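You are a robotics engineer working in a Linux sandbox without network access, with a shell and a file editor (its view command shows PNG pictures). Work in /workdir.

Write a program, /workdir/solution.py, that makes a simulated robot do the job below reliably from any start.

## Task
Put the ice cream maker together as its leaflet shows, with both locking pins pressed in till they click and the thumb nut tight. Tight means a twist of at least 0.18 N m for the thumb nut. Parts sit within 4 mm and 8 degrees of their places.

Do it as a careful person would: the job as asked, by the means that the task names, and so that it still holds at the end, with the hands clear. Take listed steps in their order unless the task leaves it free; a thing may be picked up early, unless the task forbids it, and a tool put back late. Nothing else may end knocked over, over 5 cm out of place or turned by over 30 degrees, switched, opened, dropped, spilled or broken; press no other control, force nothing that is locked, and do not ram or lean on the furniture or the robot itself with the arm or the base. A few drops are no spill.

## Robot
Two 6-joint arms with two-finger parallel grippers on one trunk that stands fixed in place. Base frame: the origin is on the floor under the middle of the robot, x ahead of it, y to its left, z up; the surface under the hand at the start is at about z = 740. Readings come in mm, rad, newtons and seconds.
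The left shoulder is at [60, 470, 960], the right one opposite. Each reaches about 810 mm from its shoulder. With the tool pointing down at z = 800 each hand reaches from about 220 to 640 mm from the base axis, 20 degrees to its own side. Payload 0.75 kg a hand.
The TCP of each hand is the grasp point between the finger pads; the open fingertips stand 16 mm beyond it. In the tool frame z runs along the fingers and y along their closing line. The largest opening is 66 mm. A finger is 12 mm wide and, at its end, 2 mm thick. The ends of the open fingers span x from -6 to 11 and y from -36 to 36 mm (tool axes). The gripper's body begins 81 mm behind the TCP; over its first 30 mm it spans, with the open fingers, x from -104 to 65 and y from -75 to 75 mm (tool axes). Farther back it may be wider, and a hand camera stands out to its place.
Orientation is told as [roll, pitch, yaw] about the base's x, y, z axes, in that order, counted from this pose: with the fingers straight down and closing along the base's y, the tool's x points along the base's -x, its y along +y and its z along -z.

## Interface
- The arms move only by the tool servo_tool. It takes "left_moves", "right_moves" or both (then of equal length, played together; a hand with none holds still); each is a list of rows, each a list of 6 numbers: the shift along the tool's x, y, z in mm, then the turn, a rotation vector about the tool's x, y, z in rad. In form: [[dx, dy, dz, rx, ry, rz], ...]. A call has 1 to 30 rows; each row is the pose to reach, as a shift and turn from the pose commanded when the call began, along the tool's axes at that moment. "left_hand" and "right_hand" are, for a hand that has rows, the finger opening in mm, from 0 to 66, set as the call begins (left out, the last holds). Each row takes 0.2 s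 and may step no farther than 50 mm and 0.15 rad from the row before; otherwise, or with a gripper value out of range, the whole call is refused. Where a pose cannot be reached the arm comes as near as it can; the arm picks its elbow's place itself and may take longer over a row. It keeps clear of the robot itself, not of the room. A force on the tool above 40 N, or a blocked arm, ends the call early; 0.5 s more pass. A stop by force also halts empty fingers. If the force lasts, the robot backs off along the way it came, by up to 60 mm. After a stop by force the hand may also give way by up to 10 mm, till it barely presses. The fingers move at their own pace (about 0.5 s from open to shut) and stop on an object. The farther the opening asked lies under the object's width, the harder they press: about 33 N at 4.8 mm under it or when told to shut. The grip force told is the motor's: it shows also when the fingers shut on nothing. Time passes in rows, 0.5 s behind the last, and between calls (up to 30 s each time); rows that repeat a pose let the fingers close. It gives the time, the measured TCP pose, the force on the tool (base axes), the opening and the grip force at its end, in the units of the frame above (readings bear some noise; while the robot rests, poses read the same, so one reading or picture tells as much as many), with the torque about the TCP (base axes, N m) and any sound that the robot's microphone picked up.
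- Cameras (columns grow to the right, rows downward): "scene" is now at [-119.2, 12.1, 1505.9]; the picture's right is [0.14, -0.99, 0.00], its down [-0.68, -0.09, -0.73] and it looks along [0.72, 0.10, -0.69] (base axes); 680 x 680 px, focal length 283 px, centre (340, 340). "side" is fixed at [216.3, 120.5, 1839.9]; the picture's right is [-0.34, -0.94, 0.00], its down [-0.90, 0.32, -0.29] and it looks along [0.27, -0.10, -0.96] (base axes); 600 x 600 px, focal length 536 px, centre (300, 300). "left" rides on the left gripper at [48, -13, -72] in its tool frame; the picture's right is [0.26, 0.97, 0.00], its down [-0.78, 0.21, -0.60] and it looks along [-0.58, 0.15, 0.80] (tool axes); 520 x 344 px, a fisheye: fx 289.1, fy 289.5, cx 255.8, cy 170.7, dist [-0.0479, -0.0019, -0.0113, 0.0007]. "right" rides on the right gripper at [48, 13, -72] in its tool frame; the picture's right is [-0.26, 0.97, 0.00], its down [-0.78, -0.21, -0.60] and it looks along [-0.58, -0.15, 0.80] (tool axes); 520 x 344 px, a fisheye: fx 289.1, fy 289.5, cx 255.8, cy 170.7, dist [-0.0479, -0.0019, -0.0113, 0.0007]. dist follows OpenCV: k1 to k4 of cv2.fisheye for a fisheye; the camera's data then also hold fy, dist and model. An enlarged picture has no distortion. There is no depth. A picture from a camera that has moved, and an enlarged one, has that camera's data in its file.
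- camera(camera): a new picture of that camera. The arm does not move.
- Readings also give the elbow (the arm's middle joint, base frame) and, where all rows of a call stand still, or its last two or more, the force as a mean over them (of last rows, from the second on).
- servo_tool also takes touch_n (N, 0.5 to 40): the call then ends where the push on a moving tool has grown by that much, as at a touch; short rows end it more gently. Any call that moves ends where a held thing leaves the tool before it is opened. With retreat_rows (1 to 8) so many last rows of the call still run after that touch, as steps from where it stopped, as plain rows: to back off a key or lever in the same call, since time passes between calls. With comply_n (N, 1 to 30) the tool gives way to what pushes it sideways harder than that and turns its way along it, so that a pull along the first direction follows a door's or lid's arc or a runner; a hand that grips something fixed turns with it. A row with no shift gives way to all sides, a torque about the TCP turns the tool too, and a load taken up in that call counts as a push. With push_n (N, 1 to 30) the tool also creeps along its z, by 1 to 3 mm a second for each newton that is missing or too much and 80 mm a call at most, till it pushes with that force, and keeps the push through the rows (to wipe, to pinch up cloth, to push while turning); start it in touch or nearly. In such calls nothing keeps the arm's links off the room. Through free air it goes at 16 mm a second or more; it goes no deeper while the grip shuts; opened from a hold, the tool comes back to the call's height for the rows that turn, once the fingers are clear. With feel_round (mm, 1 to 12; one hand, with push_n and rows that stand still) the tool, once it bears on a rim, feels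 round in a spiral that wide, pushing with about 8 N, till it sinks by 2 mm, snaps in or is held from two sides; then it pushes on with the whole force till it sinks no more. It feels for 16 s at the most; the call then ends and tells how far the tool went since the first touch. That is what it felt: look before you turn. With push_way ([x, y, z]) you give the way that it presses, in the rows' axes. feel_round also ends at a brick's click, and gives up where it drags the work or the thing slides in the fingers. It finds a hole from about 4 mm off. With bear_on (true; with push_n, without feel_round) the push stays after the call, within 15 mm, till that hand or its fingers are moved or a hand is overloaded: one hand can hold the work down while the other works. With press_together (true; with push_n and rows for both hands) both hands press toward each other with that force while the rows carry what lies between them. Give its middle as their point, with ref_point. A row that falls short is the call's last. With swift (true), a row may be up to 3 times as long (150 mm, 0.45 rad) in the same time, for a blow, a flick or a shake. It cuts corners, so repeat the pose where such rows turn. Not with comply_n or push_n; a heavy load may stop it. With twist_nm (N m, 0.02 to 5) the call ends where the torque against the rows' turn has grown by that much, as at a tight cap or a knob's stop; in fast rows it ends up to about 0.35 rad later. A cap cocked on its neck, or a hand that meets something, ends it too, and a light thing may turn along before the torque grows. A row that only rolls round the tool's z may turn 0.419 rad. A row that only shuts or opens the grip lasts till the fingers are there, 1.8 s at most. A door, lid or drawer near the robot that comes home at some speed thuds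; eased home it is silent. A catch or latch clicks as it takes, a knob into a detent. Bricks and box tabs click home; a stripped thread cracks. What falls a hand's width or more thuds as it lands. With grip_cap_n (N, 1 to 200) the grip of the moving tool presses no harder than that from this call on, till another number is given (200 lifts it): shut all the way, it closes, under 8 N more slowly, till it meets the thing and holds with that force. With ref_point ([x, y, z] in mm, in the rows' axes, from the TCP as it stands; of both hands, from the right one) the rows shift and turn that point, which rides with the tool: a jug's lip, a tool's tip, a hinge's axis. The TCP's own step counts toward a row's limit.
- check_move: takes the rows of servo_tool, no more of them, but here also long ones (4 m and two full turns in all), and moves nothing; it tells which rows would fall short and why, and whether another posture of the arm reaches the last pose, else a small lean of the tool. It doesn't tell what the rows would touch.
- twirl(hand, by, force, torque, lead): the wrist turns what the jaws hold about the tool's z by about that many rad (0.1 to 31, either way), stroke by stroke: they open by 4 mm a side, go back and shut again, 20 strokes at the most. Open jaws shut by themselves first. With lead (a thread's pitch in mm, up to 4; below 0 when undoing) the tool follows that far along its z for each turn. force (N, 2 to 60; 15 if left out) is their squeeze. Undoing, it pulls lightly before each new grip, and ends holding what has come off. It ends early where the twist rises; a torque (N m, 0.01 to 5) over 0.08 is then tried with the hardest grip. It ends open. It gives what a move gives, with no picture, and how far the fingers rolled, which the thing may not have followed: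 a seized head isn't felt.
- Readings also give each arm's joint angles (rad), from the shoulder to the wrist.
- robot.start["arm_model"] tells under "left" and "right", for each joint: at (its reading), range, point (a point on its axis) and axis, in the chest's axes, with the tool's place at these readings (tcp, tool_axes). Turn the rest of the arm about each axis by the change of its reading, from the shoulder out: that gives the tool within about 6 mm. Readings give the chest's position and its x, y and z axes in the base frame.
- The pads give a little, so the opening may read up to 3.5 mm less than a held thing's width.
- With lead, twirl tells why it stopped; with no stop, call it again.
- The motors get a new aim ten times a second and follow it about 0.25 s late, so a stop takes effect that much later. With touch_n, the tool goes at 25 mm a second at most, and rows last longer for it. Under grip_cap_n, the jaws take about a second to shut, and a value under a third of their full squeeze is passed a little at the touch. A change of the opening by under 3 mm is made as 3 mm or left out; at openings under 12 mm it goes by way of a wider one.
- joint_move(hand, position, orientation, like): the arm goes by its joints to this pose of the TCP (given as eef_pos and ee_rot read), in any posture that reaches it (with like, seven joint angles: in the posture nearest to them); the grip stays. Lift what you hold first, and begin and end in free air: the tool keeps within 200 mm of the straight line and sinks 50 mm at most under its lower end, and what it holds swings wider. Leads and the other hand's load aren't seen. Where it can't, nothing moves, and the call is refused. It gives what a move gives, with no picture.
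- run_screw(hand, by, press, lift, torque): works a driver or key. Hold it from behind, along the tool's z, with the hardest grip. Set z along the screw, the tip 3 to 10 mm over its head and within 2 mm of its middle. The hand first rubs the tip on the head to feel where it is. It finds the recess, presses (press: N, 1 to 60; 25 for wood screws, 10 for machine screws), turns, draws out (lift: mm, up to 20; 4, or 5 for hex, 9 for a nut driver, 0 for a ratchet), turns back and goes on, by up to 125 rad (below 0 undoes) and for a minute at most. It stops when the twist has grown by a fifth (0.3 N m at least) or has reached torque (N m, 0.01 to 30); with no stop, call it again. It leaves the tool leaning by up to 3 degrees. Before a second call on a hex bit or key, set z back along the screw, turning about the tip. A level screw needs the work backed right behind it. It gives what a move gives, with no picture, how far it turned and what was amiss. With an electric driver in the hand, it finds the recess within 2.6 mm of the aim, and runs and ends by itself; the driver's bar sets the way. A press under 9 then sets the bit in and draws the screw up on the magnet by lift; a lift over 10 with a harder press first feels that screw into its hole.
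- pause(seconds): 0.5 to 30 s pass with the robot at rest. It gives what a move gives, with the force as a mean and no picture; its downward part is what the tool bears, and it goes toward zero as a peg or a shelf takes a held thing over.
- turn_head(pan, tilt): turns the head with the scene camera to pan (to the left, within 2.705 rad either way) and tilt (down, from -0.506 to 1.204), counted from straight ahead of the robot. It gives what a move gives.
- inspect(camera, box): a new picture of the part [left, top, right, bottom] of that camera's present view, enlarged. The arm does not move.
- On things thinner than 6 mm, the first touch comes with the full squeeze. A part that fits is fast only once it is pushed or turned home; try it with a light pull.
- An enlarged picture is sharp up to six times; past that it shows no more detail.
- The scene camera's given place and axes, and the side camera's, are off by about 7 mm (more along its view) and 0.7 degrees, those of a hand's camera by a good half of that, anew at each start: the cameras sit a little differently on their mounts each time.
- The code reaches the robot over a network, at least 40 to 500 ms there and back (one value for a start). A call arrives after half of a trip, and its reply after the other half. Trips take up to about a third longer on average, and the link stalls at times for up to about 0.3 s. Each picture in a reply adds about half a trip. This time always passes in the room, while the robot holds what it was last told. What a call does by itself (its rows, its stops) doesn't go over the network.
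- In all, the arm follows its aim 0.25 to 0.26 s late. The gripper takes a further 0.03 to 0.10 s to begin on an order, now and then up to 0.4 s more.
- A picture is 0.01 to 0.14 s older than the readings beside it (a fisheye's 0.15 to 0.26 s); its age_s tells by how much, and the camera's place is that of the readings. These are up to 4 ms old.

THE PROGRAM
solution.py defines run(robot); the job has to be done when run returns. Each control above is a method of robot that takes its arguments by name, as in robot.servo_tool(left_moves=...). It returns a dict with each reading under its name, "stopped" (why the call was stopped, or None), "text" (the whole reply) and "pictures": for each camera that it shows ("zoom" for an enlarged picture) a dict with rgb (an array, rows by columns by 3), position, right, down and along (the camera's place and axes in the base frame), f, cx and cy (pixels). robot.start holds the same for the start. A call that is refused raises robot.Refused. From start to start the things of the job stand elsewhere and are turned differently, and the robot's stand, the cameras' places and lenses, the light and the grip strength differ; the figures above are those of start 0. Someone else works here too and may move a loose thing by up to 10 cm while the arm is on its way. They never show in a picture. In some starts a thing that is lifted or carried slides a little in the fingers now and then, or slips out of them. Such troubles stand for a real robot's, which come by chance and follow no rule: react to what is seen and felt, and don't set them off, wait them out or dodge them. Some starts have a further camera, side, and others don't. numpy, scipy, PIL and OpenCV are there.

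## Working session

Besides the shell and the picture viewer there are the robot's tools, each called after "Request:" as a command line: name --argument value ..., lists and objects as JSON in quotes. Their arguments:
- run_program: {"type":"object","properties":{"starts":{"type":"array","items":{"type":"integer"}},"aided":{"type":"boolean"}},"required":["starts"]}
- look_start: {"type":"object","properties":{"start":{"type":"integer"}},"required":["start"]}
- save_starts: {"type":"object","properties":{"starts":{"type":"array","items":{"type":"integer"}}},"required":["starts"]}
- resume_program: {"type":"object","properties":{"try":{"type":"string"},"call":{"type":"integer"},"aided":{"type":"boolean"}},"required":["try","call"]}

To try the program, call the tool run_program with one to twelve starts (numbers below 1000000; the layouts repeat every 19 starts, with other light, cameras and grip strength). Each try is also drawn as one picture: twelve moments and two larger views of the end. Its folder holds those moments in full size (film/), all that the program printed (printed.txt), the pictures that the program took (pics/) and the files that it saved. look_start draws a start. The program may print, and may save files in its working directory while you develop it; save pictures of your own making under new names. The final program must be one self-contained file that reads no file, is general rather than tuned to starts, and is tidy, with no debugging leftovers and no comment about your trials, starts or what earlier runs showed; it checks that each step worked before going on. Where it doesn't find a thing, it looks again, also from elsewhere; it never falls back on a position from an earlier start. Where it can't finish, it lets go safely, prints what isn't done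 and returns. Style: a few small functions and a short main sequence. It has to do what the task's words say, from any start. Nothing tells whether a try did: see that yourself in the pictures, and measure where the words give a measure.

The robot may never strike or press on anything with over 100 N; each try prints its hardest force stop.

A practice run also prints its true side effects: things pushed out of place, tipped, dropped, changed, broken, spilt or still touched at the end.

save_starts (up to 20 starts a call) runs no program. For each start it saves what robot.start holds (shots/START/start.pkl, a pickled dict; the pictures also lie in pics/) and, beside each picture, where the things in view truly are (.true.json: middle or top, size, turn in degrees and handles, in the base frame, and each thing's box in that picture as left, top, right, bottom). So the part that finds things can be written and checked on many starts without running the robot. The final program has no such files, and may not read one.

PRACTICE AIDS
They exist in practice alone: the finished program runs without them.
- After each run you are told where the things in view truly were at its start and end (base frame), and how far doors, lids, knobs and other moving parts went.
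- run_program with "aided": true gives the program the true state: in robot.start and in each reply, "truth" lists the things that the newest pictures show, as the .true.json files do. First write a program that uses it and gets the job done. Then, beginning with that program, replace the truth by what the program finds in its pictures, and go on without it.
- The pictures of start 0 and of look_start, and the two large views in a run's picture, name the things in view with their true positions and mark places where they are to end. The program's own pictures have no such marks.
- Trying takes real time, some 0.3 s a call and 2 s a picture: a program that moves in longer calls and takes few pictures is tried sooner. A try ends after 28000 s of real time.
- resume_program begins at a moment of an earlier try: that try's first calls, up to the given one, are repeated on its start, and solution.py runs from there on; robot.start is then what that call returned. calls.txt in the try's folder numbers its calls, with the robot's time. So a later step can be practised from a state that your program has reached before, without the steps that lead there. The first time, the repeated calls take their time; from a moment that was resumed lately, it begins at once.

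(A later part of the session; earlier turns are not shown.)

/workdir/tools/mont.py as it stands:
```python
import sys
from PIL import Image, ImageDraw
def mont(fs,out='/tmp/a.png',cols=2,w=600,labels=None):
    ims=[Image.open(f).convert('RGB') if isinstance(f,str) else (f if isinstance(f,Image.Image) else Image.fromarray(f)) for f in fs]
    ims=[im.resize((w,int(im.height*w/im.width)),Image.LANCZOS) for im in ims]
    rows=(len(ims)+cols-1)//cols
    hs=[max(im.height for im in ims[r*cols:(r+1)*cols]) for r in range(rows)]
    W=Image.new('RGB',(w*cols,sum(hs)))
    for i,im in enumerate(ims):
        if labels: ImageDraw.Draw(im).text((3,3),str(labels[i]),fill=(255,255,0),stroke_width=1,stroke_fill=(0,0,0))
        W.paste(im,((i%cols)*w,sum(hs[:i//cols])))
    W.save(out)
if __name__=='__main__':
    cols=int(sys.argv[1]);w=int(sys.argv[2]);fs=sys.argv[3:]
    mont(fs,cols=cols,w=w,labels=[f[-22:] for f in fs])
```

```bash
cd /workdir; cat src/h_job.py; cat tools/dev.py e1.py t3.py tools/sh.sh; ls; ls runs 2>/dev/null | tail -20
```

```text
# ---------------------------------------------------------------- fetching

STOCK = {PACK_TRAY: [BAR, PACK, PACK, PACK, PACK, NUT, PIN, PIN], CAN_TRAY: [CAN, LID, CRANK, DASHER]}
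AWKWARD = 7


def region(y_from, y_to):
    return [[x, y, z] for x, z in ((210, TABLE), (680, TABLE), (680, TABLE + 150)) for y in (y_from, y_to)]


def search(bench, shape, places):
    """Looks for a thing round each of these places in turn, from several sides."""
    for place in places:
        arm = bench.nearest_arm(shift(*place))
        bench.make_way(None)
        views = [bench.look(bench.scene, around(place, 190))]
        for heading in (-1.2, 0.8, -0.2):
            views.append(bench.survey(arm, place, heading * arm.side, 330))
            part = len(views) > 2 and bench.find(shape, views)
            if part:
                return part
    raise Trouble(f"no {NAMES[shape]} is to be seen")


def likely_places(bench, shape):
    """Where a part was seen last, its tray, and all round that."""
    tray, = bench.loose(*[tray for tray in STOCK if shape in STOCK[tray]])
    places = [tray.pose[:3, 3] + [x, y, 0] for x, y in ((0, 0), (-150, 0), (120, 0), (0, 170), (0, -170))]
    return [bench.last_seen[shape]] + places if shape in bench.last_seen else places


def spare_places(bench, arm, part):
    """Poses with room round them in which to put a part down on a tray; a pin's head points to the shoulder."""
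    tray = min(bench.loose(*STOCK), key=lambda tray: apart(tray.pose, arm.shoulder))
    spots = tray.pose @ np.array([shift(x, y, TRAY_FLOOR) for x in range(-90, 91, 15) for y in range(-90, 91, 15)])
    rooms = bench.clearance(spots, np.vstack([ring(radius, 12, 20) for radius in (12, 26, 40)]), 0, part)
    spot = spots[np.argmin(tightness(rooms / 2) + abs(apart(spots, arm.shoulder) - 400) / 300)]
    poses = turn(Z, circle(8))
    if part.shape is PIN:
        headings = np.arctan2(*(arm.shoulder - spot)[[Y, X], 3]) + np.array([[-0.9], [0], [0.9]])
        poses = (turn(Z, headings) @ turn(Y, np.pi / 2) @ ROUND[::2]).reshape(-1, 4, 4)
    poses = poses @ shift(*-part.shape.middle)
    poses = shift(*spot[:3, 3] - [0, 0, at(poses[0], part.shape.skin)[:, Z].min()]) @ poses
    rooms = bench.clearance(shift(z=6) @ poses, part.shape.skin, 0, part)
    return poses[rooms > rooms.max() - 3]


def put_aside(bench, arm, goal):
    job = Insertion(bench, arm, arm.load, bench.tub, goal)
    bench.travel(arm, job.hand_at(45))
    arm.go(job.hand_at(20))
    job.sink(-4, 4)
    let_go(arm, None)
    bench.lay(job.part, goal)


def lift(bench, arm):
    """Raises what the hand holds clear of what stands round it."""
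    lowest = at(arm.load.pose, arm.load.shape.skin)[:, Z].min()
    over_tub = apart(arm.load.pose, bench.tub.pose) < 115
    arm.go(shift(z=max(10, TABLE + (205 if over_tub else 55) - lowest)) @ arm.hand.pose, learn=0.8)


def bed_of(bench, pin):
    """If a pin lies in a rack, its pose there with its point down in the far corner; else None."""
    beds = bench.loose(PACK_TRAY)[0].pose @ RACKS[:, None] @ ENDS @ shift(23.3, 0, 3.9) @ turn(Y, -77 * DEG)
    for bed in beds.reshape(-1, 4, 4):
        if norm(at(bed - pin.pose, [0, 0, 34])) < 15 and bed[:3, Z] @ pin.pose[:3, Z] > 0.7:
            return bed


def fish_out(bench, arm, pin):
    """Takes a pin from a rack by the faces of its head, after a fingertip has raked it off the rack's end."""
    tray, bed = bench.loose(PACK_TRAY)[0], bed_of(bench, pin)
    bench.forget(pin)
    pin.put(bed, None, np.zeros(6))
    plan = cheapest([Plan(bench, arm, pin, spare_places(bench, arm, pin), 40, RACK_PICKS)])
    bench.make_way(arm)
    bench.travel(arm, shift(z=50) @ plan.hand_at(0), plan.grasp.opening)
    pin.put(arm.hand.pose @ inv(plan.grasp.pose), arm.hand, np.zeros(6))
    job = Insertion(bench, arm, pin, tray, bed)
    for rake in (6, 0):
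        arm.go(job.hand_at(20), learn=rake / 15)
        if bench.watch([arm.camera], [tray], around(at(tray.pose @ job.seat, PIN.middle), 45))[0] < GOOD_FIT:
            raise Trouble("the tray is not where it was")
        job.aim(10, 0.7)
        job.sink(-4, 4)
        arm.go(shift(*-rake * bed[:3, Z]) @ job.hand_at(job.height - 2), 3, learn=0)
    clasp(plan)
    bench.parts.append(pin)
    return plan


def fetch(bench, shape, goals, rise):
    """Takes up a part of this shape, first laying it better if need be. Gives the arm and the goal that suits the hold."""
    for attempt in range(6):
        parts = bench.loose(shape) or [search(bench, shape, likely_places(bench, shape))]
        direct = min((Plan(bench, bench.nearest_arm(part.pose), part, goals, rise) for part in parts), key=lambda plan: plan.cost)
        plan, arm, part = direct, direct.arm, direct.part
        if shape is PIN and bed_of(bench, part) is not None:
            plan = fish_out(bench, arm, part)
        else:
            if direct.cost > AWKWARD:
                aside = Plan(bench, arm, part, spare_places(bench, arm, part), 40, GRASPS[shape] + PIN_PICKS * (shape is PIN))
                plan = aside if aside.cost + 1 + attempt < direct.cost else direct
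            if not stand_off(bench, cheapest([plan])) and attempt < 2:
                continue
            take(bench, plan)
        lift(bench, arm)
        if plan is direct:
            return arm, plan.goal
        put_aside(bench, arm, plan.goal)
    raise Trouble(f"the {NAMES[shape]} could not be taken")


# ---------------------------------------------------------------- the job

ELBOW_ROOM = 60
CAN_FLOOR = FLOOR + 4
PIN_DEPTH = 15
NUT_SEAT = 161
NUT_LEAD = 1
SWING = 2.6
SNUG, TIGHT = 0.1, 0.24
TIGHT_STROKES = 4
MOST_TROUBLES = 20


def look_over(bench, tray, shapes):
    """Finds parts of these shapes afresh, looking on and round a tray from several sides."""
    arm, middle = bench.nearest_arm(tray.pose), tray.pose[:3, 3]
    bench.parts = [part for part in bench.parts if part not in bench.loose(*shapes)]
    bench.make_way(arm)
    views = [bench.survey(arm, middle + [ahead, 0, 20], heading * arm.side, 370)
             for heading, ahead in ((-1.4, -60), (1.0, 0), (0.4, 150), (-0.4, 100))]
    bench.park(arm)
    views.append(bench.look(bench.scene, region(middle[Y] - 200, middle[Y] + 200)))
    bench.track(views[-1], tray)
    for shape in shapes:
        bench.find(shape, views)
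    bench.square_up(tray, views)


def take_stock(bench):
    """Finds the tub, the trays and the parts, and on the way learns the errors of arms and cameras."""
    bench.parts.clear()
    for arm in bench.arms:
        arm.reset()
    view = bench.look(bench.scene, region(-180, 200))
    tub = bench.find(TUB, [view]) or search(bench, TUB, [np.array([450, y, TABLE]) for y in (60, -60, 250, -250)])
    for arm, (shape, contents) in zip(bench.arms, STOCK.items()):
        beside = tub.pose[Y, 3] + arm.side * np.array([90, 280, 480])
        view = bench.look(bench.scene, region(*beside[::2]))
        over_tub = bench.survey(arm, at(tub.pose, [0, 0, 70]), -0.8 * arm.side, 300)
        for finger in arm.fingers:
            bench.track(over_tub, finger)
        tray = bench.find(shape, [view]) or search(bench, shape, [np.array([450, y, TABLE]) for y in beside[1:]])
        look_over(bench, tray, contents)


def draw_near(bench):
    """Slides the tub by a bracket to where both hands reach over it and it crowds no small part."""
    tub = bench.tub
    ends = np.array([shift(x, y) for x in range(300, 400, 15) for y in range(-90, 91, 15)])
    ends = np.r_[[tub.pose], ends @ shift(*-tub.pose[:2, 3]) @ tub.pose]
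    skin = TUB.skin[(TUB.skin[:, Z] > 5) & (norm(TUB.skin[:, :2], axis=1) > 85)]
    costs = np.max([apart(ends, arm.shoulder) for arm in bench.arms], 0) / 20
    for part in bench.loose(PIN, NUT, LID, CRANK):
        gaps = norm((at(ends, skin) - at(part.pose, part.shape.middle))[..., :2], axis=-1).min(1)
        costs += np.maximum(0, ELBOW_ROOM - gaps) / 8 * (apart(part.pose, tub.pose) > 80)
    if costs[0] < costs.min() + 1.5:
        return
    costs[1:] += [1 + tightness(bench.clearance(line(tub.pose, end, 15)[1:] @ shift(z=5), skin, 0, tub).min(initial=25) / 3)
                  for end in ends[1:]]
    if costs.argmin():
        plan = cheapest(Plan(bench, arm, tub, ends[[costs.argmin()]], 0) for arm in bench.arms)
        stand_off(bench, plan)
        take(bench, plan)
        plan.arm.go(plan.goal @ inv(tub.local), 8, learn=0)
        let_go(plan.arm, None)
        bench.lay(tub, tub.pose)
        if bench.watch([plan.arm.camera, bench.scene], [tub], at(tub.pose, TUB.skin))[0] < GOOD_FIT:
            raise Trouble("the tub has not come along")


def start_insertion(bench, shape, base, seats, height):
    arm, goal = fetch(bench, shape, base.pose @ seats.reshape(-1, 4, 4), height)
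    job = Insertion(bench, arm, arm.load, base, goal)
    job.hover(height)
    return job


def vacant(bench, shape, base, seats):
    """Those seats on a base that no part of this shape has taken."""
    return np.array([seat for seat in seats if all(apart(part.pose, base.pose @ seat) > 40 for part in bench.fitted(shape))])


def fit_can(bench):
    job = start_insertion(bench, CAN, bench.tub, shift(z=FLOOR) @ ROUND, 135)
    job.enter(71, 2.5)
    job.enter(29.5, 1)
    job.settle()


def fit_pack(bench):
    pockets = vacant(bench, PACK, bench.tub, shift(z=FLOOR) @ POCKETS)
    job = start_insertion(bench, PACK, bench.tub, pockets[:, None] @ ENDS, 135)
    job.enter(71, 1.2, 8)
    job.settle()


def fit_dasher(bench):
    job = start_insertion(bench, DASHER, bench.tub, shift(z=CAN_FLOOR) @ ENDS, 135)
    job.enter(111, 0.8)
    job.enter(26.5, 1)
    job.settle()


def over_shaft(bench, shape, seats, plays):
    """Threads a part over the dasher's shaft; from then on it aims for its seat on the tub."""
    tub, dasher = bench.tub, bench.fitted(DASHER)[0]
    arm, goal = fetch(bench, shape, tub.pose @ seats, 210 - seats[0, Z, 3])
    seat = inv(tub.pose) @ goal
    level = seat[Z, 3] - CAN_FLOOR
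    job = Insertion(bench, arm, arm.load, dasher, shift(*at(dasher.pose, [0, 0, level]) - goal[:3, 3]) @ goal)
    job.hover(190 - level)
    for gate, play in zip((171, 159.4, 149.4), plays):
        job.enter(gate - level, play)
    return Insertion(bench, arm, arm.load, tub, tub.pose @ seat)


def fit_lid(bench):
    job = over_shaft(bench, LID, shift(z=FLOOR + 109) @ ROUND, (2, 1, 0.8))
    job.enter(5.5, 0.7, 3.5)
    job.settle()


def fit_bar(bench):
    job = over_shaft(bench, BAR, shift(z=SEAT) @ ENDS, (2, 0.8, 0.6))
    job.enter(7.7, 0.8)
    job.settle()


def home_of(bench, pin):
    """A pin's pose when it is pressed into the bracket that it is nearest to."""
    local = inv(bench.tub.pose) @ pin.pose
    return bench.tub.pose @ shift(np.sign(local[X, 3]) * HOLE_X, 0, SEAT - PIN_DEPTH) @ turn(Z, heading_of(local))


def set_pin(bench):
    """Puts a pin through a hole of the bar, and with that draws the bar's hole over the bracket's."""
    bar, = bench.fitted(BAR)
    holes = vacant(bench, PIN, bar, ENDS @ shift(HOLE_X, 0, -PIN_DEPTH))
    job = start_insertion(bench, PIN, bar, holes[:, None] @ ROUND, 50)
    for arm in bench.arms:
        arm.clicked = False
    job.enter(PIN_DEPTH + 11.7, 0.8)
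    job = Insertion(bench, job.arm, job.part, bench.tub, home_of(bench, job.part))
    job.enter(PIN_DEPTH, 0.8, 2.2)
    job.settle(proud=10.2)


def press_home(bench, pin):
    """Presses a pin in with the edge of the shut fingertips, till it clicks or is seen to be down."""
    plan = cheapest(Plan(bench, arm, pin, home_of(bench, pin)[None], 0, PRESSES) for arm in bench.arms)
    arm, top = plan.arm, np.array([0, 0, PIN.high[Z]])
    job = Insertion(bench, arm, pin, bench.tub, plan.goal)
    bench.make_way(arm)
    for _ in range(3):
        bench.travel(arm, shift(z=35) @ bench.tub.pose @ job.seat @ plan.grasp.pose, 0)
        job.look()
        if job.height < 2:
            return
        home = bench.tub.pose @ job.seat
        for height, learn in ((8, 0.4), (8, 0.4), (3, 0), (3, 0), (-1, 0)):
            arm.go(shift(*at(pin.pose, top) - at(home, top - [0, 0, height])) @ home @ plan.grasp.pose, 6, learn=learn)
        arm.press(home @ plan.grasp.pose, at(inv(plan.grasp.pose), top))
        arm.go(shift(z=25) @ home @ plan.grasp.pose, learn=0)
        if arm.clicked:
            return pin.put(home, bench.tub, spread(0.5, 1))
    pin.attach(None)
    raise Trouble("a locking pin does not click")


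def fit_pin(bench):
    if not bench.fitted(PIN):
        look_over(bench, *bench.loose(PACK_TRAY), [NUT, PIN, PIN])
    if len(bench.fitted(PIN)) == len(bench.locked):
        set_pin(bench)
    pin, = [pin for pin in bench.fitted(PIN) if pin not in bench.locked]
    if not any(arm.clicked for arm in bench.arms):
        press_home(bench, pin)
    bench.locked.append(pin)


def fit_crank(bench):
    """Sets the crank on the shaft's square, along the bar and with its handle towards the right arm."""
    dasher = bench.fitted(DASHER)[0]
    seats = [seat for seat in shift(z=149.4) @ SQUARE if abs((dasher.local @ seat)[X, X]) > 0.7]
    job = start_insertion(bench, CRANK, dasher, min(seats, key=lambda seat: (dasher.pose @ seat)[:2, X] @ [0.64, 0.77]), 45)
    job.enter(21.6, 1.2)
    job.enter(10, 0.5)
    job.settle()


def find_crank(bench):
    """Looks whether the crank has been turned, and with it the dasher."""
    crank, = bench.fitted(CRANK)
    dasher, turns = crank.parent, turn(Z, circle(90))
    bench.make_way(None)
    evidence = Evidence(bench.look(bench.scene, around(crank.pose[:3, 3], 100)), CRANK, [])
    best = turns[evidence.of_edges(dasher.pose @ turns @ crank.local, 4).argmax()]
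    if evidence.of_fit(dasher.pose @ best @ crank.local) > max(0, evidence.of_fit(crank.pose) + 0.25):
        dasher.local = dasher.local @ best
        dasher.loosen(spread(0, [0, 0, 3]))
    return crank


def hold_crank(bench):
    """Sets the fingers of one hand loosely round the crank's handle, so that it cannot turn. Gives that arm."""
    crank = find_crank(bench)
    fork = cheapest(Plan(bench, arm, crank, crank.pose[None], 0, FORKS) for arm in bench.arms)
    stand_off(bench, fork)
    close_in(bench, fork)
    fork.arm.grip(fork.grasp.width + 2)
    bench.missed.pop()
    return fork.arm


def over_nut(job, height=0):
    """The hand's pose at the start of a stroke, with the nut towards the middle of the pads."""
    arm, nut = job.arm, job.part
    joints = np.r_[arm.joints_for(job.base.pose @ shift(*nut.local[:3, 3]) @ shift(z=22 + height) @ DOWN)[:5], -SWING]
    return arm.chain(joints + arm.error(joints))[-1] @ arm.hand.local @ shift(-1)


def stroke(job, friction):
    """Turns the nut at once as far as it surely runs free, then step by step till it is tight or the fingers slide.
    Bearing down on it keeps the dasher from turning within the crank's play. Gives the last twist."""
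    arm, nut = job.arm, job.part
    arm.grip(0)
    if abs(arm.opening - 26) > 3:
        raise Trouble("the thumb nut is not between the fingers")
    place, free = arm.joints[:5], (job.height - 2.5) * 2 * np.pi / NUT_LEAD
    if free > 0.5:
        arm.roll(min(free - SWING, SWING))
    if free < 2 * SWING:
        arm.bear(np.r_[place, arm.joints[5]], 22)
    lowest, twist = arm.hand.pose[Z, 3] - 2, 0
    while arm.command[5] < SWING - 0.2 and twist < TIGHT and arm.opening > 24.6 and arm.hand.pose[Z, 3] > lowest:
        twist = arm.roll(min(arm.command[5] + (0.45 if twist < SNUG else 0.25), SWING)) - friction
    arm.bear(np.r_[place, arm.joints[5]], 0)
    arm.grip(35)
    nut.local = shift(z=-(arm.joints[5] + SWING) * NUT_LEAD / (2 * np.pi)) @ nut.local
    return twist


def watch_nut(job):
    """Looks at the nut after it has been turned; tells whether it shows."""
    job.part.loosen(spread(0.4, [0, 0, 8]))
    points = around(job.part.pose[:3, 3], 55)
    return job.bench.watch([job.arm.camera], [job.bench.tub, job.part], points)[-1] > GOOD_FIT


def tighten(bench, nut):
    """Screws the nut down till several strokes have ended at more than the twist that is asked for."""
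    nut.loosen(spread(0.5, [0, 0, 8]))
    holder = hold_crank(bench)
    arm, = set(bench.arms) - {holder}
    job = Insertion(bench, arm, nut, nut.parent, nut.parent.pose @ shift(z=NUT_SEAT))
    bench.travel(arm, over_nut(job, 45), 35)
    job.look()
    friction = np.mean([arm.roll(angle - SWING) for angle in (0.4, 0.8, 1.2, 1.6)])
    arm.roll(-SWING)
    for height in (22, 10):
        arm.go(over_nut(job, height), 8, learn=0.7)
    for _ in range(18):
        if bench.tight_strokes < TIGHT_STROKES:
            arm.roll(-SWING)
            watch_nut(job)
            arm.home_in(over_nut(job))
            bench.tight_strokes += stroke(job, friction) > TIGHT
    arm.go(arm.hand.pose @ shift(z=-STAND_OFF))
    withdraw(holder)
    if watch_nut(job) and job.height > 2:
        bench.tight_strokes = 0
    if bench.tight_strokes < TIGHT_STROKES:
        raise Trouble("the thumb nut is not tight")
    bench.locked.append(nut)


def fit_nut(bench):
    if bench.fitted(NUT):
        return tighten(bench, *bench.fitted(NUT))
    job = start_insertion(bench, NUT, *bench.fitted(DASHER), shift(z=NUT_SEAT) @ ROUND, 60)
    job.enter(10, 0.5, 3.5)
    job.settle(proud=5)
    bench.tight_strokes = 0


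def free_hand(bench, arm, may_carry):
    """Puts down what the hand still holds, on a tray or else where it is, and takes the hand out of the way."""
    arm.lags = LAGS.copy()
    if may_carry and arm.load and arm.load is not bench.tub and arm.grip(0) and arm.opening > 1:
        lift(bench, arm)
        hold = Grasp(inv(arm.load.local), arm.opening, 5, 0)
        plan = Plan(bench, arm, arm.load, spare_places(bench, arm, arm.load), 40, [hold])
        put_aside(bench, arm, plan.goal)
    elif arm.load:
        part = arm.load
        bench.lay(part, part.pose) if part is bench.tub else bench.forget(part)
        let_go(arm, None)
    elif bench.clearance(arm.hand.pose[None], *gripper_points(arm.opening))[0] < 15:
        withdraw(arm)
    bench.park(arm)
    arm.reset()


def recover(bench):
    """Frees both hands, and finds the tub and the trays anew if they were moved."""
    for arm in bench.arms:
        for attempt in range(5):
            with contextlib.suppress(Trouble):
                free_hand(bench, arm, attempt < 3)
                break
    for thing in bench.loose(*ON_TABLE):
        bench.relocate(thing)


LEAFLET = [(CAN, 1, fit_can), (PACK, 4, fit_pack), (DASHER, 1, fit_dasher), (LID, 1, fit_lid), (BAR, 1, fit_bar),
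           (PIN, 2, fit_pin), (CRANK, 1, fit_crank), (NUT, 1, fit_nut)]


def undone(bench):
    """The leaflet's steps that are still to do, by the name of their part."""
    def done(shape):
        return sum(part in bench.locked or shape not in (PIN, NUT) for part in bench.fitted(shape))
    return {NAMES[shape]: step for shape, count, step in LEAFLET if done(shape) < count}


def assemble(bench):
    if len(bench.loose(*ON_TABLE)) < len(ON_TABLE):
        take_stock(bench)
    while undone(bench):
        draw_near(bench)
        step, *_ = undone(bench).values()
        step(bench)
    bench.make_way(None)


def run(robot):
    bench = Bench(robot)
    for _ in range(MOST_TROUBLES):
        try:
            return assemble(bench)
        except Trouble as trouble:
            print("Trying again:", trouble)
            recover(bench)
    if undone(bench):
        print("Not fitted:", ", ".join(undone(bench)))
# ---- development hooks
import pickle as _pk, time as _time, io as _io, os as _os, traceback as _tb
np.set_printoptions(precision=2,suppress=True,linewidth=200)
_T0=_time.time();_LOG=open('log.txt','w');_N={'call':0,'pic':0,'clock':0};_REC=[];_TRU={};_TN={TUB:'ice cream tub',CAN:'cream can',PACK:'ice pack',DASHER:'dasher',LID:'cream can lid',BAR:'cross bar',PIN:'locking pin',CRANK:'hand crank',NUT:'thumb nut',PACK_TRAY:'ice pack tray',CAN_TRAY:'cream can tray'};_TR=[]
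def note(*a,show=False):
    s=' '.join('%.2f'%x if isinstance(x,(float,np.floating)) else str(x) for x in a)
    _LOG.write('[%d %.0f %.0f] %s\n'%(_N['call'],_N['clock'],_time.time()-_T0,s));_LOG.flush()
    if show: print(s)
def d6(T): return log(T)*[1,1,1,57.3,57.3,57.3]
class Spy:
    def __init__(s,r): s.r=r;s.start=r.start;s.Refused=r.Refused;s.truth=r.start.get('truth')
    def __getattr__(s,k):
        def f(**kw):
            r=getattr(s.r,k)(**kw);_N['call']+=1;_N['clock']=r.get('clock',_N['clock'])
            if 'truth' in r: s.truth=r['truth'];_TRU.update({n:[(t.get('centre'),t.get('yaw'),t.get('tilt')) for t in r['truth'] if t['name']==n] for n in {t['name'] for t in r['truth']}})
            if k=='inspect': _N['pic']+=1
            q=dict(r);q['pictures']={n:{**p,'rgb':cv2.imencode('.png',p['rgb'])[1]} for n,p in r.get('pictures',{}).items()};_REC.append((k,kw,q))
            if r.get('stopped') or k not in('servo_tool','inspect','joint_move') or any(w in r['text'] for w in('heard',)):
                note('TEXT',k,[l for l in r['text'].split('\n') if not l.startswith(('left_','right_','chest','head','clock','truth'))][:6])
            return r
        return f
_track=Bench.track
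def _t(self,view,body,*a):
    p0=inv(view.pose)@body.pose;q=_track(self,view,body,*a)
    if q is not None:
        p=inv(view.pose)@body.pose;c=shift(*body.shape.middle)
        note('  pic',view.n,view.camera.name,'f%d'%view.focus,body.name,float(q),d6(inv(p0@c)@p@c).round(1))
        B=[(x.shape,inv(view.pose)@x.pose) for x in self.parts if x is not body]+[b for b in view.blockers if b[0] is not body.shape]
        E=view.visible_edges(body.shape,p,B,400);_TR.append((view.n,view.camera.name,_SN[body.shape],q,p,[(_SN[a],c) for a,c in B]))
        for u in view.pixels(outline(E,p)[0])[0] if len(E) else []: cv2.circle(view.im,tuple(int(x) for x in u*8),7,(0,255,0) if q>GOOD_FIT else (255,0,255),-1,cv2.LINE_AA,3)
    cv2.imwrite('v%03d.jpg'%view.n,view.im[...,::-1],[1,90]);return q
Bench.track=_t
_look=Bench.look
def _l(self,*a,**k):
    v=_look(self,*a,**k);v.n=_N['pic'];v.im=v.rgb.copy();return v
Bench.look=_l
_move=Arm.move
def _m(self,path,*a,**k):
    r=_move(self,path,*a,**k);T=self.chain(path[-1])[-1];H=self.chain(self.joints)[-1]
    note('  move',self.name,len(path),self.hand.pose[:3,3].round(),'err',(H-T)[:3,3].round(1),'w',self.opening);return r
Arm.move=_m
_grip=Arm.grip
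def _g(self,o):
    r=_grip(self,o);note('grip',self.name,o,self.opening,r[self.name+'_grip_force'],r[self.name+'_ft_force']);return r
Arm.grip=_g
_detect=detect
def detect(views,shape,*a):
    t=_time.time();p,s=_detect(views,shape,*a);note('detect',NAMES[shape],len(views),float(s),at(p,shape.middle).round(),'tilt',round(np.degrees(np.arccos(min(1,p[2,2])))),'%.1fs'%(_time.time()-t));return p,s
_plan=Plan.__init__
def _pl(s,bench,arm,part,goals,rise,*a):
    t=_time.time();_plan(s,bench,arm,part,goals,rise,*a);g=s.grasp
    note('plan',arm.name,part.name,part.pose[:3,3].round(),'cost',float(s.cost),'w',g.width,g.opening,'pitch',round(np.degrees(np.arccos(-g.pose[2,2]))),'q',arm.solve(part.pose@g.pose).round(1),arm.solve(s.goal@g.pose).round(1),'%.1fs'%(_time.time()-t))
Plan.__init__=_pl
_roll=Arm.roll
def _r(s,a):
    r=_roll(s,a);note('  roll',float(a),float(r),s.joints[5],s.opening,s.hand.pose[:3,3].round(1));return r
Arm.roll=_r
def _wrap(cls,name,post):
    f=getattr(cls,name)
    def g(self,*a,**k):
        try: r=f(self,*a,**k)
        except Trouble as t: note('TROUBLE in',name,t);raise
        post(self,r,a);return r
    setattr(cls,name,g)
def _true(p):
    c=_TRU.get(_TN[p.shape]);m=at(p.pose,p.shape.middle)
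    if not c: return ''
    x=min(c,key=lambda x:norm(m-x[0]));return 'TRUE %s est-true %s'%(x,(m-x[0]).round(1))
_sight=sight
def sight(b,plan,r):
    _sight(b,plan,r);note('SIGHT',plan.part.name,'tilt',round(np.degrees(np.arccos(min(1,plan.part.pose[2,2])))),_true(plan.part))
_fish=fish_out
def fish_out(*a): note('FISH OUT',show=True);return _fish(*a)
def _off(s): return d6(inv(s.base.pose@s.seat)@s.part.pose).round(1)
_wrap(Insertion,'look',lambda s,r,a:note('LOOK',s.part.name,_off(s),'base',d6(inv(s.bench.parts[0].pose)@s.base.pose if s.base.parent else s.base.pose).round(1),'hand',d6(inv(DOWN)@s.part.local).round(1) if s.arm.load else '',_true(s.part)))
_wrap(Insertion,'aim',lambda s,r,a:note('AIM',s.part.name,a,_off(s)))
_wrap(Insertion,'sink',lambda s,r,a:note('SINK',s.part.name,a,r,_off(s)))
_wrap(Insertion,'rub',lambda s,r,a:note('RUB',s.part.name,a,r,_off(s)))
_wrap(Insertion,'settle',lambda s,r,a:note('SEATED',s.part.name,_off(s)))
_TI=Trouble.__init__
def _ti(s,*a): note('Trouble:',*a);_TI(s,*a)
Trouble.__init__=_ti
_SH={k:v for k,v in list(globals().items()) if isinstance(v,Shape)};_SH.update(F0=FINGERS[0],F1=FINGERS[1])
_SN={v:k for k,v in _SH.items()}
class _P(_pk.Pickler):
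    def persistent_id(s,o):
        if isinstance(o,Spy): return 'robot'
        if isinstance(o,Shape): return [k for k,v in _SH.items() if v is o][0]
        if isinstance(o,type) and globals().get(o.__name__) is o: return 'class '+o.__name__
def checkpoint(name,state):
    with open('ck_%s.pkl'%name,'wb') as f: _P(f,2).dump(state)
    note('CHECKPOINT',name,'call',_N['call']+_N.get('base',0))
def restore(path,robot):
    class U(_pk.Unpickler):
        def persistent_load(s,k): return robot if k=='robot' else globals()[k[6:]] if k.startswith('class ') else _SH[k]
    robot.start=_pk.load(open(_os.path.dirname(path)+'/rec.pkl','rb'))[0]
    tag='CHECKPOINT '+_os.path.basename(path)[3:-4]+' ';_N['base']=int([l for l in open(_os.path.dirname(path)+'/log.txt') if tag in l][0].split()[-1])
    return U(open(path,'rb')).load()
def txt(r): return [l[:400] for l in r['text'].split('\n') if not l.startswith(('left','right_','right j','chest','head','truth','clock'))]
def tru(robot,name): return [(t['centre'],t['yaw'],t['tilt']) for t in robot.truth or [] if t['name']==name]
def one(b,shape): return [p for p in b.parts if p.shape is shape][0]
def guarded(main):
    def run(robot):
        robot=Spy(robot);t=_time.time()
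        try: main(robot)
        except Exception: note(_tb.format_exc()[-500:],show=True)
        note('calls',_N['call'],'pics',_N['pic'],'clock',_N['clock'],'real %.0f'%(_time.time()-t),show=True)
        _pk.dump((robot.start,_REC),open('rec.pkl','wb'));_pk.dump(_TR,open('tracks.pkl','wb'))
    return run
_undone=undone;_draw=draw_near;_recover=recover;_put=put_aside
def draw_near(b):
    n=sum(p.parent is not None for p in b.parts)+len(b.locked);checkpoint('%d_%d'%(n,_N['call']+_N.get('base',0)),b);_draw(b)
def recover(b):
    print('  at call',_N['call']+_N.get('base',0));checkpoint('trouble_%d'%(_N['call']+_N.get('base',0)),b);_recover(b)
def put_aside(b,arm,g): note('PUT ASIDE',arm.load.name,show=True);_put(b,arm,g)
def go_on(bench,most=10):
    for _ in range(most):
        try: return assemble(bench)
        except Trouble as trouble:
            print("Trying again:", trouble);recover(bench)
    print("Not fitted:", ", ".join(undone(bench)))
def resume(name,robot):
    b=restore('/workdir/runs/'+name,robot)
    for k,v in dict(locked=[],missed=[],last_seen={}).items(): b.__dict__.setdefault(k,v)
    for a in b.arms: a.__dict__.setdefault('clicked',False)
    return b
@guarded
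def run(robot):
    go_on(Bench(robot))
import sys,pickle,os,json
sys.path[:0]=['/workdir']
from sol import *
np.set_printoptions(precision=2,suppress=True,linewidth=200)
import sol
class U(pickle.Unpickler):
    def persistent_load(s,k): return None if k=='robot' else getattr(sol,k[6:]) if k.startswith('class ') else {'F0':FINGERS[0],'F1':FINGERS[1]}.get(k) or getattr(sol,k)
if __name__=='__main__':
  b=U(open('runs/015_start41/ck_pin.pkl','rb')).load()
  for p in b.parts: print(p.name,p.pose[:3,3],np.degrees(np.arctan2(p.pose[1,0],p.pose[0,0])))
  st,rec=pickle.load(open('runs/018_start41/rec.pkl','rb'))
  print([(k,v) for r in rec for k,v in r[2].items() if 'snap' in str(v) and k!='text'])
  for s in range(19):
    T=json.load(open('shots/%d/pics/000_scene.true.json'%s))['things']
    print(s,[(t['centre'][:2],t['yaw']) for t in T if t['name'] in('ice cream tub','hand crank','dasher')])
show(){ awk -v a=$2 -v b=$3 '{c=substr($1,2)+0} c>=a && c<=b' /workdir/runs/*_start$1/log.txt | sed 's/np.float64//g; s/\([0-9]\.[0-9]\)[0-9]\{3,\}/\1/g; s/  */ /g; s/^\[\([0-9]*\) [0-9]* [0-9]*\]/\1/' | cut -c1-${4:-220}; }
__pycache__
ba5.pkl
e1.py
e2.py
e3.py
e4.py
e5.py
e6.py
old
pics
runs
shots
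sol.py
solution.py
src
start0
t1.py
t10.py
t11.py
t12.py
t13.py
t14.py
t2.py
t3.py
t4.py
t5.py
t6.py
t7.py
t8.py
t9.py
tools
035_start158
035_start159
035_start160
035_start161
035_start162
035_start164
035_start165
035_start166
036_start171
036_start173
036_start175
036_start177
036_start178
036_start179
036_start180
036_start182
036_start186
036_start187
036_start188
036_start189
```

```bash
cd /workdir; . tools/sh.sh; ls runs/036_start171 | grep ck_ | tr '\n' ' '; show 171 236 275 230
```

```text
ck_0_32.pkl ck_1_76.pkl ck_2_109.pkl ck_3_140.pkl ck_3_158.pkl ck_4_185.pkl ck_4_208.pkl ck_5_239.pkl ck_5_265.pkl ck_5_273.pkl ck_5_326.pkl ck_5_379.pkl ck_5_432.pkl ck_5_485.pkl ck_5_538.pkl ck_trouble_149.pkl ck_trouble_199.pkl ck_trouble_251.pkl ck_trouble_267.pkl ck_trouble_320.pkl ck_trouble_373.pkl ck_trouble_426.pkl ck_trouble_479.pkl ck_trouble_532.pkl ck_trouble_585.pkl 236 move left 1 [354. 48. 876.] err [-0. -0.1 -0.1] w 55.10
237 move left 5 [353. 49. 921.] err [-0.9 1.1 -5. ] w 55.10
239 pic 76 left f838 tub 0.71 [-0.6 0.5 -0.3 0.2 -0.1 0.2]
239 pic 76 left f838 ice pack 0.98 [ 0.2 1.8 0.2 -0.1 -0.4 -0.3]
239 pic 77 scene f1958 tub 0.75 [ 0.2 -0.1 0. -0. -0. -0.1]
239 pic 77 scene f1958 ice pack 0.98 [ 0. -0.1 0.2 0. -0. -0.1]
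239 LOOK ice pack [-1. 1. 1.4 -0.3 0.1 -0.2] base [312.6 15.2 739.8 0.1 -0.1 174.7] hand TRUE ([353.0, 50.0, 817.0], -50.0, 0) est-true [ 2.3 -0.5 0.7]
239 SEATED ice pack [-1. 1. 1.4 -0.3 0.1 -0.2]
239 CHECKPOINT 5_239 call 239
239 plan right dasher [ 564. -254. 745.] cost 0.72 w 11.60 29.60 pitch 16 q [ 0.5 0.6 1.3 -0.2 1. 0.8] [ 1.1 0.5 1.3 0. 1. -0.2] 0.4s
240 move left 25 [ 297. 560. 1085.] err [-2.8 -0.5 5.4] w 55.10
241 move right 19 [ 550. -250. 931.] err [-0.4 0.8 -4.9] w 30.00
242 pic 78 right f625 tray 0.89 [-1.7 0.1 -0.3 0.3 -0. 0.2]
242 pic 78 right f625 dasher 0.73 [-0.5 0.2 -0. -0.1 -0.3 0. ]
242 SIGHT dasher tilt 0 TRUE ([560.0, -254.0, 831.0], -89.0, 0) est-true [ 3.7 0.2 -0.2]
243 move right 3 [ 558. -253. 907.] err [-0.2 -0.7 -2. ] w 30.00
244 pic 79 right f485 tray 0.91 [-0.1 0.3 -0.1 0.1 -0.1 0.1]
244 pic 79 right f485 dasher 0.78 [-0.3 0. -0. -0. -0.1 -0. ]
244 SIGHT dasher tilt 0 TRUE ([560.0, -254.0, 831.0], -89.0, 0) est-true [ 3.8 0.4 -0.2]
245 move right 3 [ 563. -254. 886.] err [-0.7 -0.7 -1.3] w 30.00
246 move right 1 [ 565. -253. 889.] err [1. 0.4 1. ] w 30.00
247 grip right 0 11.20 33.40 [2.2, 1.0, 0.9]
248 move right 5 [ 564. -254. 930.] err [-1.1 -1. -8.7] w 7.30
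249 move right 19 [ 313. 17. 1045.] err [-0.1 1.1 9.4] w 7.30
251 pic 80 right f468 tub 0.74 [-0.7 -0.7 1.7 0. 0.1 -0.5]
251 pic 80 right f468 dasher 0.28 [ 0. 0. 0. 0. -0. -0.]
251 pic 81 scene f1958 tub 0.68 [ 0.3 0.3 0. -0. 0. 0.1]
251 pic 81 scene f1958 dasher 0.34 [-0. 0. 0. 0. -0. 0.]
251 Trouble: the dasher is not where it should be
251 TROUBLE in look the dasher is not where it should be
251 CHECKPOINT trouble_251 call 251
253 grip right 0 7.30 33.30 [-1.2, -0.9, 1.2]
254 move right 4 [ 313. 16. 1083.] err [ 0.9 0. -6.3] w 7.30
254 plan right dasher [313. 15. 940.] cost 102.27 w 7.30 17.30 pitch 16 q [ 1.1 0.5 0.7 0. 1.6 -0.1] [ 0.4 0.3 1.7 0.3 1.1 -1.9] 0.0s
254 PUT ASIDE dasher
255 move right 13 [ 423. -274. 933.] err [ 0.4 -2. -1.7] w 7.30
256 move right 3 [ 424. -270. 912.] err [1.7 1.3 2.6] w 7.30
257 move right 1 [ 423. -272. 911.] err [ 0.6 -0. 2.3] w 7.30
258 move right 1 [ 425. -272. 911.] err [2.6 0.2 4.6] w 7.30
258 SINK dasher (-4, 4) False [ 4. -2.7 21.4 -0.4 -0.8 0.1]
259 move right 1 [ 425. -272. 911.] err [-0.3 -0.5 -0. ] w 17.50
260 move right 5 [ 431. -287. 956.] err [ 0. -2.4 -2.6] w 17.50
261 move right 22 [ 299. -560. 1083.] err [-1.2 0.3 2.5] w 17.50
263 pic 82 scene f1069 tub 0.87 [ 0. 0. 0. -0. -0. 0.1]
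264 pic 83 scene f1325 tray 0.82 [-0.3 0. -0. -0. -0. -0. ]
265 pic 84 scene f1209 tray 0.95 [ 0.9 0.6 0. -0. 0. -0.2]
265 CHECKPOINT 5_265 call 265
265 plan right dasher [ 423. -272. 746.] cost 0.71 w 11.60 29.60 pitch 16 q [ 0.4 0.3 1.7 0.3 1.1 -1.9] [ 1.1 0.5 1.3 0. 1. -0.2] 0.5s
266 move right 22 [ 430. -285. 934.] err [-0.2 -0.7 -2.8] w 29.40
267 pic 85 right f635 tray 0.88 [-0.8 -0.1 0.2 -0.1 -0.2 0.1]
267 pic 85 right f635 dasher 0.18 [ 0. 0. 0. -0. -0. -0.]
267 Trouble: the dasher is not where it was
267 CHECKPOINT trouble_267 call 267
269 move right 22 [ 299. -560. 1081.] err [-1.6 -0.2 0.9] w 29.40
271 pic 86 scene f1069 tub 0.87 [ 0. 0. 0. -0. -0. 0.]
272 pic 87 scene f1325 tray 0.81 [-0. 0. -0. -0. -0. -0.]
273 pic 88 scene f1216 tray 0.93 [ 0.7 0. 0. -0. 0. -0.1]
273 CHECKPOINT 5_273 call 273
275 move right 16 [ 409. -267. 983.] err [ 0.9 1. -2.7] w 66.00
```

```bash
cd /workdir; python3 tools/mont.py 2 600 runs/036_start171/v079.jpg runs/036_start171/v080.jpg runs/036_start171/v081.jpg runs/036_start171/v078.jpg
```

```text
(no output)
```

View /tmp/a.png

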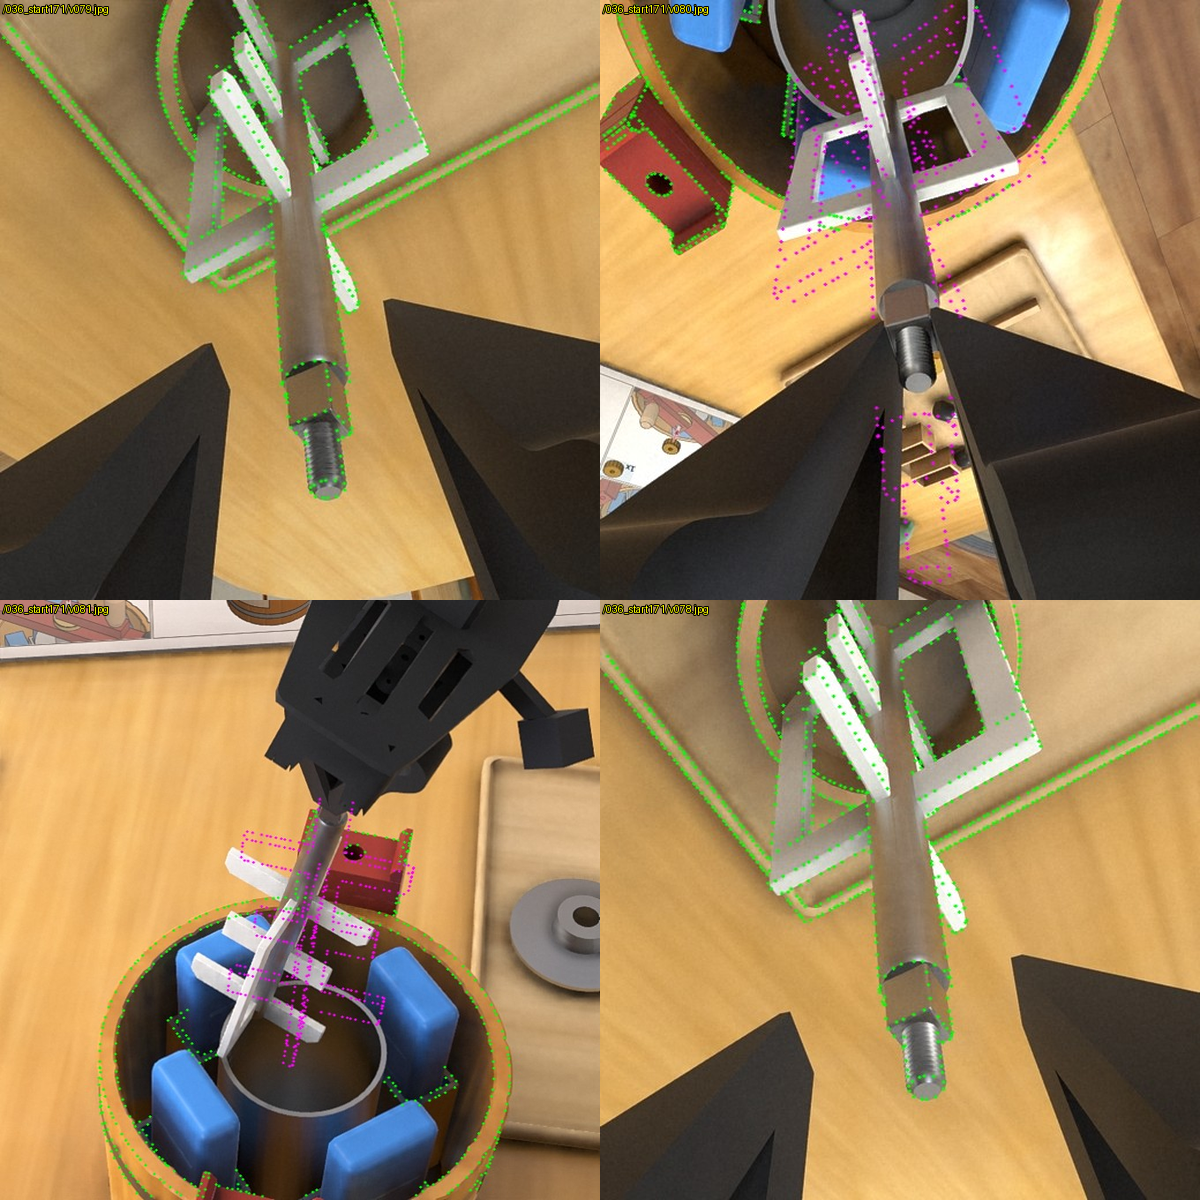

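```bash
cd /workdir; . tools/sh.sh; show 171 273 322 200 | grep -v ' move '; python3 tools/mont.py 3 420 runs/036_start171/v08[7-9].jpg runs/036_start171/v09[0-2].jpg; cat tools/build.py; ls runs/036_start171/pics | sed -n 170,200p | tr '\n' ' '
```

```text
273 pic 88 scene f1216 tray 0.93 [ 0.7 0. 0. -0. 0. -0.1]
273 CHECKPOINT 5_273 call 273
276 pic 90 right f339 tub 1.00 [-0.4 -0.4 0.2 -0. -0. -0.1]
276 pic 90 right f339 tray 0.88 [-0.9 -0.2 -0.2 -0. 0.1 -0. ]
278 pic 91 right f339 tray 0.94 [-0.5 0.7 -0.8 0. 0.1 0. ]
278 detect dasher 3 0.34 [ 465. -286. 773.] tilt 103 10.2s
280 pic 92 right f339 tray 0.94 [-0.3 0.5 0.1 0. -0. 0. ]
280 detect dasher 4 0.53 [ 465. -285. 774.] tilt 104 11.6s
284 pic 94 right f339 tub 0.83 [-0.9 -0.6 0.2 -0. 0. -0. ]
284 pic 94 right f339 tray 0.96 [-1.1 -0.5 -0.2 0. 0.2 -0.1]
286 pic 95 right f339 tray 0.95 [-0.3 0.3 -0.5 -0. 0. 0. ]
286 detect dasher 3 0.02 [ 469. -284. 771.] tilt 98 14.3s
288 pic 96 right f339 tray 0.96 [-0.2 0.4 -0.1 0. -0. -0. ]
288 detect dasher 4 0.03 [ 454. -278. 771.] tilt 90 16.0s
292 pic 98 right f339 tub 0.94 [-0.6 -0.6 0.7 -0.1 0. -0.1]
292 pic 98 right f339 tray 0.94 [-0.3 -0.3 0.1 -0. 0. -0.1]
294 pic 99 right f339 tub 1.00 [-0. -0.7 0.6 -0.1 -0. -0. ]
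294 pic 99 right f339 tray 0.91 [-0.2 0.1 -0.6 -0. 0. 0. ]
294 detect dasher 3 0.21 [ 465. -284. 769.] tilt 96 11.5s
296 pic 100 right f339 tub 0.95 [-0.2 -0.7 0.4 -0.1 0. -0. ]
296 pic 100 right f339 tray 0.93 [-0.2 0. 0.1 0. -0. 0. ]
296 detect dasher 4 0.41 [ 461. -282. 769.] tilt 92 14.8s
300 pic 102 right f339 tray 0.98 [-0.5 -0.4 -0.1 0.1 0. 0. ]
302 pic 103 right f339 tray 0.91 [-0.2 0.1 -0.2 0. 0. 0. ]
302 detect dasher 3 0.10 [ 465. -287. 770.] tilt 97 10.5s
304 pic 104 right f339 tray 0.96 [-0.4 0.1 -0.3 0. 0. 0. ]
304 detect dasher 4 0.13 [674. 176. 779.] tilt 111 25.2s
308 pic 106 right f339 tub 0.85 [-1.1 -1. 0.6 -0.1 -0.1 -0.1]
308 pic 106 right f339 tray 0.78 [-1.2 0.3 -0.3 -0. 0.1 0.1]
308 pic 106 right f339 tray 0.94 [-0.2 -0.4 0.4 -0. 0.1 -0. ]
310 pic 107 right f339 tub 0.82 [-0.7 -0.9 0.8 0. -0.1 0.1]
310 pic 107 right f339 tray 0.94 [-0.8 -0.3 -0.2 -0.1 0.1 -0.1]
310 detect dasher 3 0.17 [ 473. -288. 775.] tilt 111 15.9s
312 pic 108 right f339 tub 0.85 [-0.8 -0.5 0.3 -0. 0.1 -0. ]
312 pic 108 right f339 tray 0.94 [-0.2 0.3 1. 0.1 -0. 0. ]
312 pic 108 right f339 tray 0.96 [-0.3 -0.1 -0.3 0. 0.1 -0. ]
312 detect dasher 4 0.12 [ 480. -270. 770.] tilt 105 15.3s
316 pic 110 right f339 tray 0.66 [-1.1 0.5 -0.3 0. 0.1 0. ]
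318 pic 111 right f339 tray 0.93 [-1.1 0. -1.2 -0.1 0.1 0.1]
318 detect dasher 3 -0.12 [ 469. -280. 770.] tilt 96 15.8s
320 pic 112 right f339 tray 0.83 [-0.5 0.4 -0.1 0. 0. 0. ]
320 detect dasher 4 -0.06 [ 471. -291. 782.] tilt 89 20.3s
320 Trouble: no dasher is to be seen
320 CHECKPOINT trouble_320 call 320
import glob,sys
src=''.join(open(f).read() for f in sorted(glob.glob('/workdir/src/[a-z]_*.py')))
open('/workdir/sol.py','w').write(src)
extra=''.join('\n\n'+open(f).read() for f in sys.argv[1:])
open('/workdir/solution.py','w').write(src+extra)
288_zoom.png 301_zoom.json 301_zoom.png 302_zoom.json 302_zoom.png 303_zoom.json 303_zoom.png 305_zoom.json 305_zoom.png 310_zoom.json 310_zoom.png 311_zoom.json 311_zoom.png 312_zoom.json 312_zoom.png 313_zoom.json 313_zoom.png 315_zoom.json 315_zoom.png 317_zoom.json 317_zoom.png 319_zoom.json 319_zoom.png 322_zoom.json 322_zoom.png 324_zoom.json 324_zoom.png 326_zoom.json 326_zoom.png 328_zoom.json 328_zoom.png 
```

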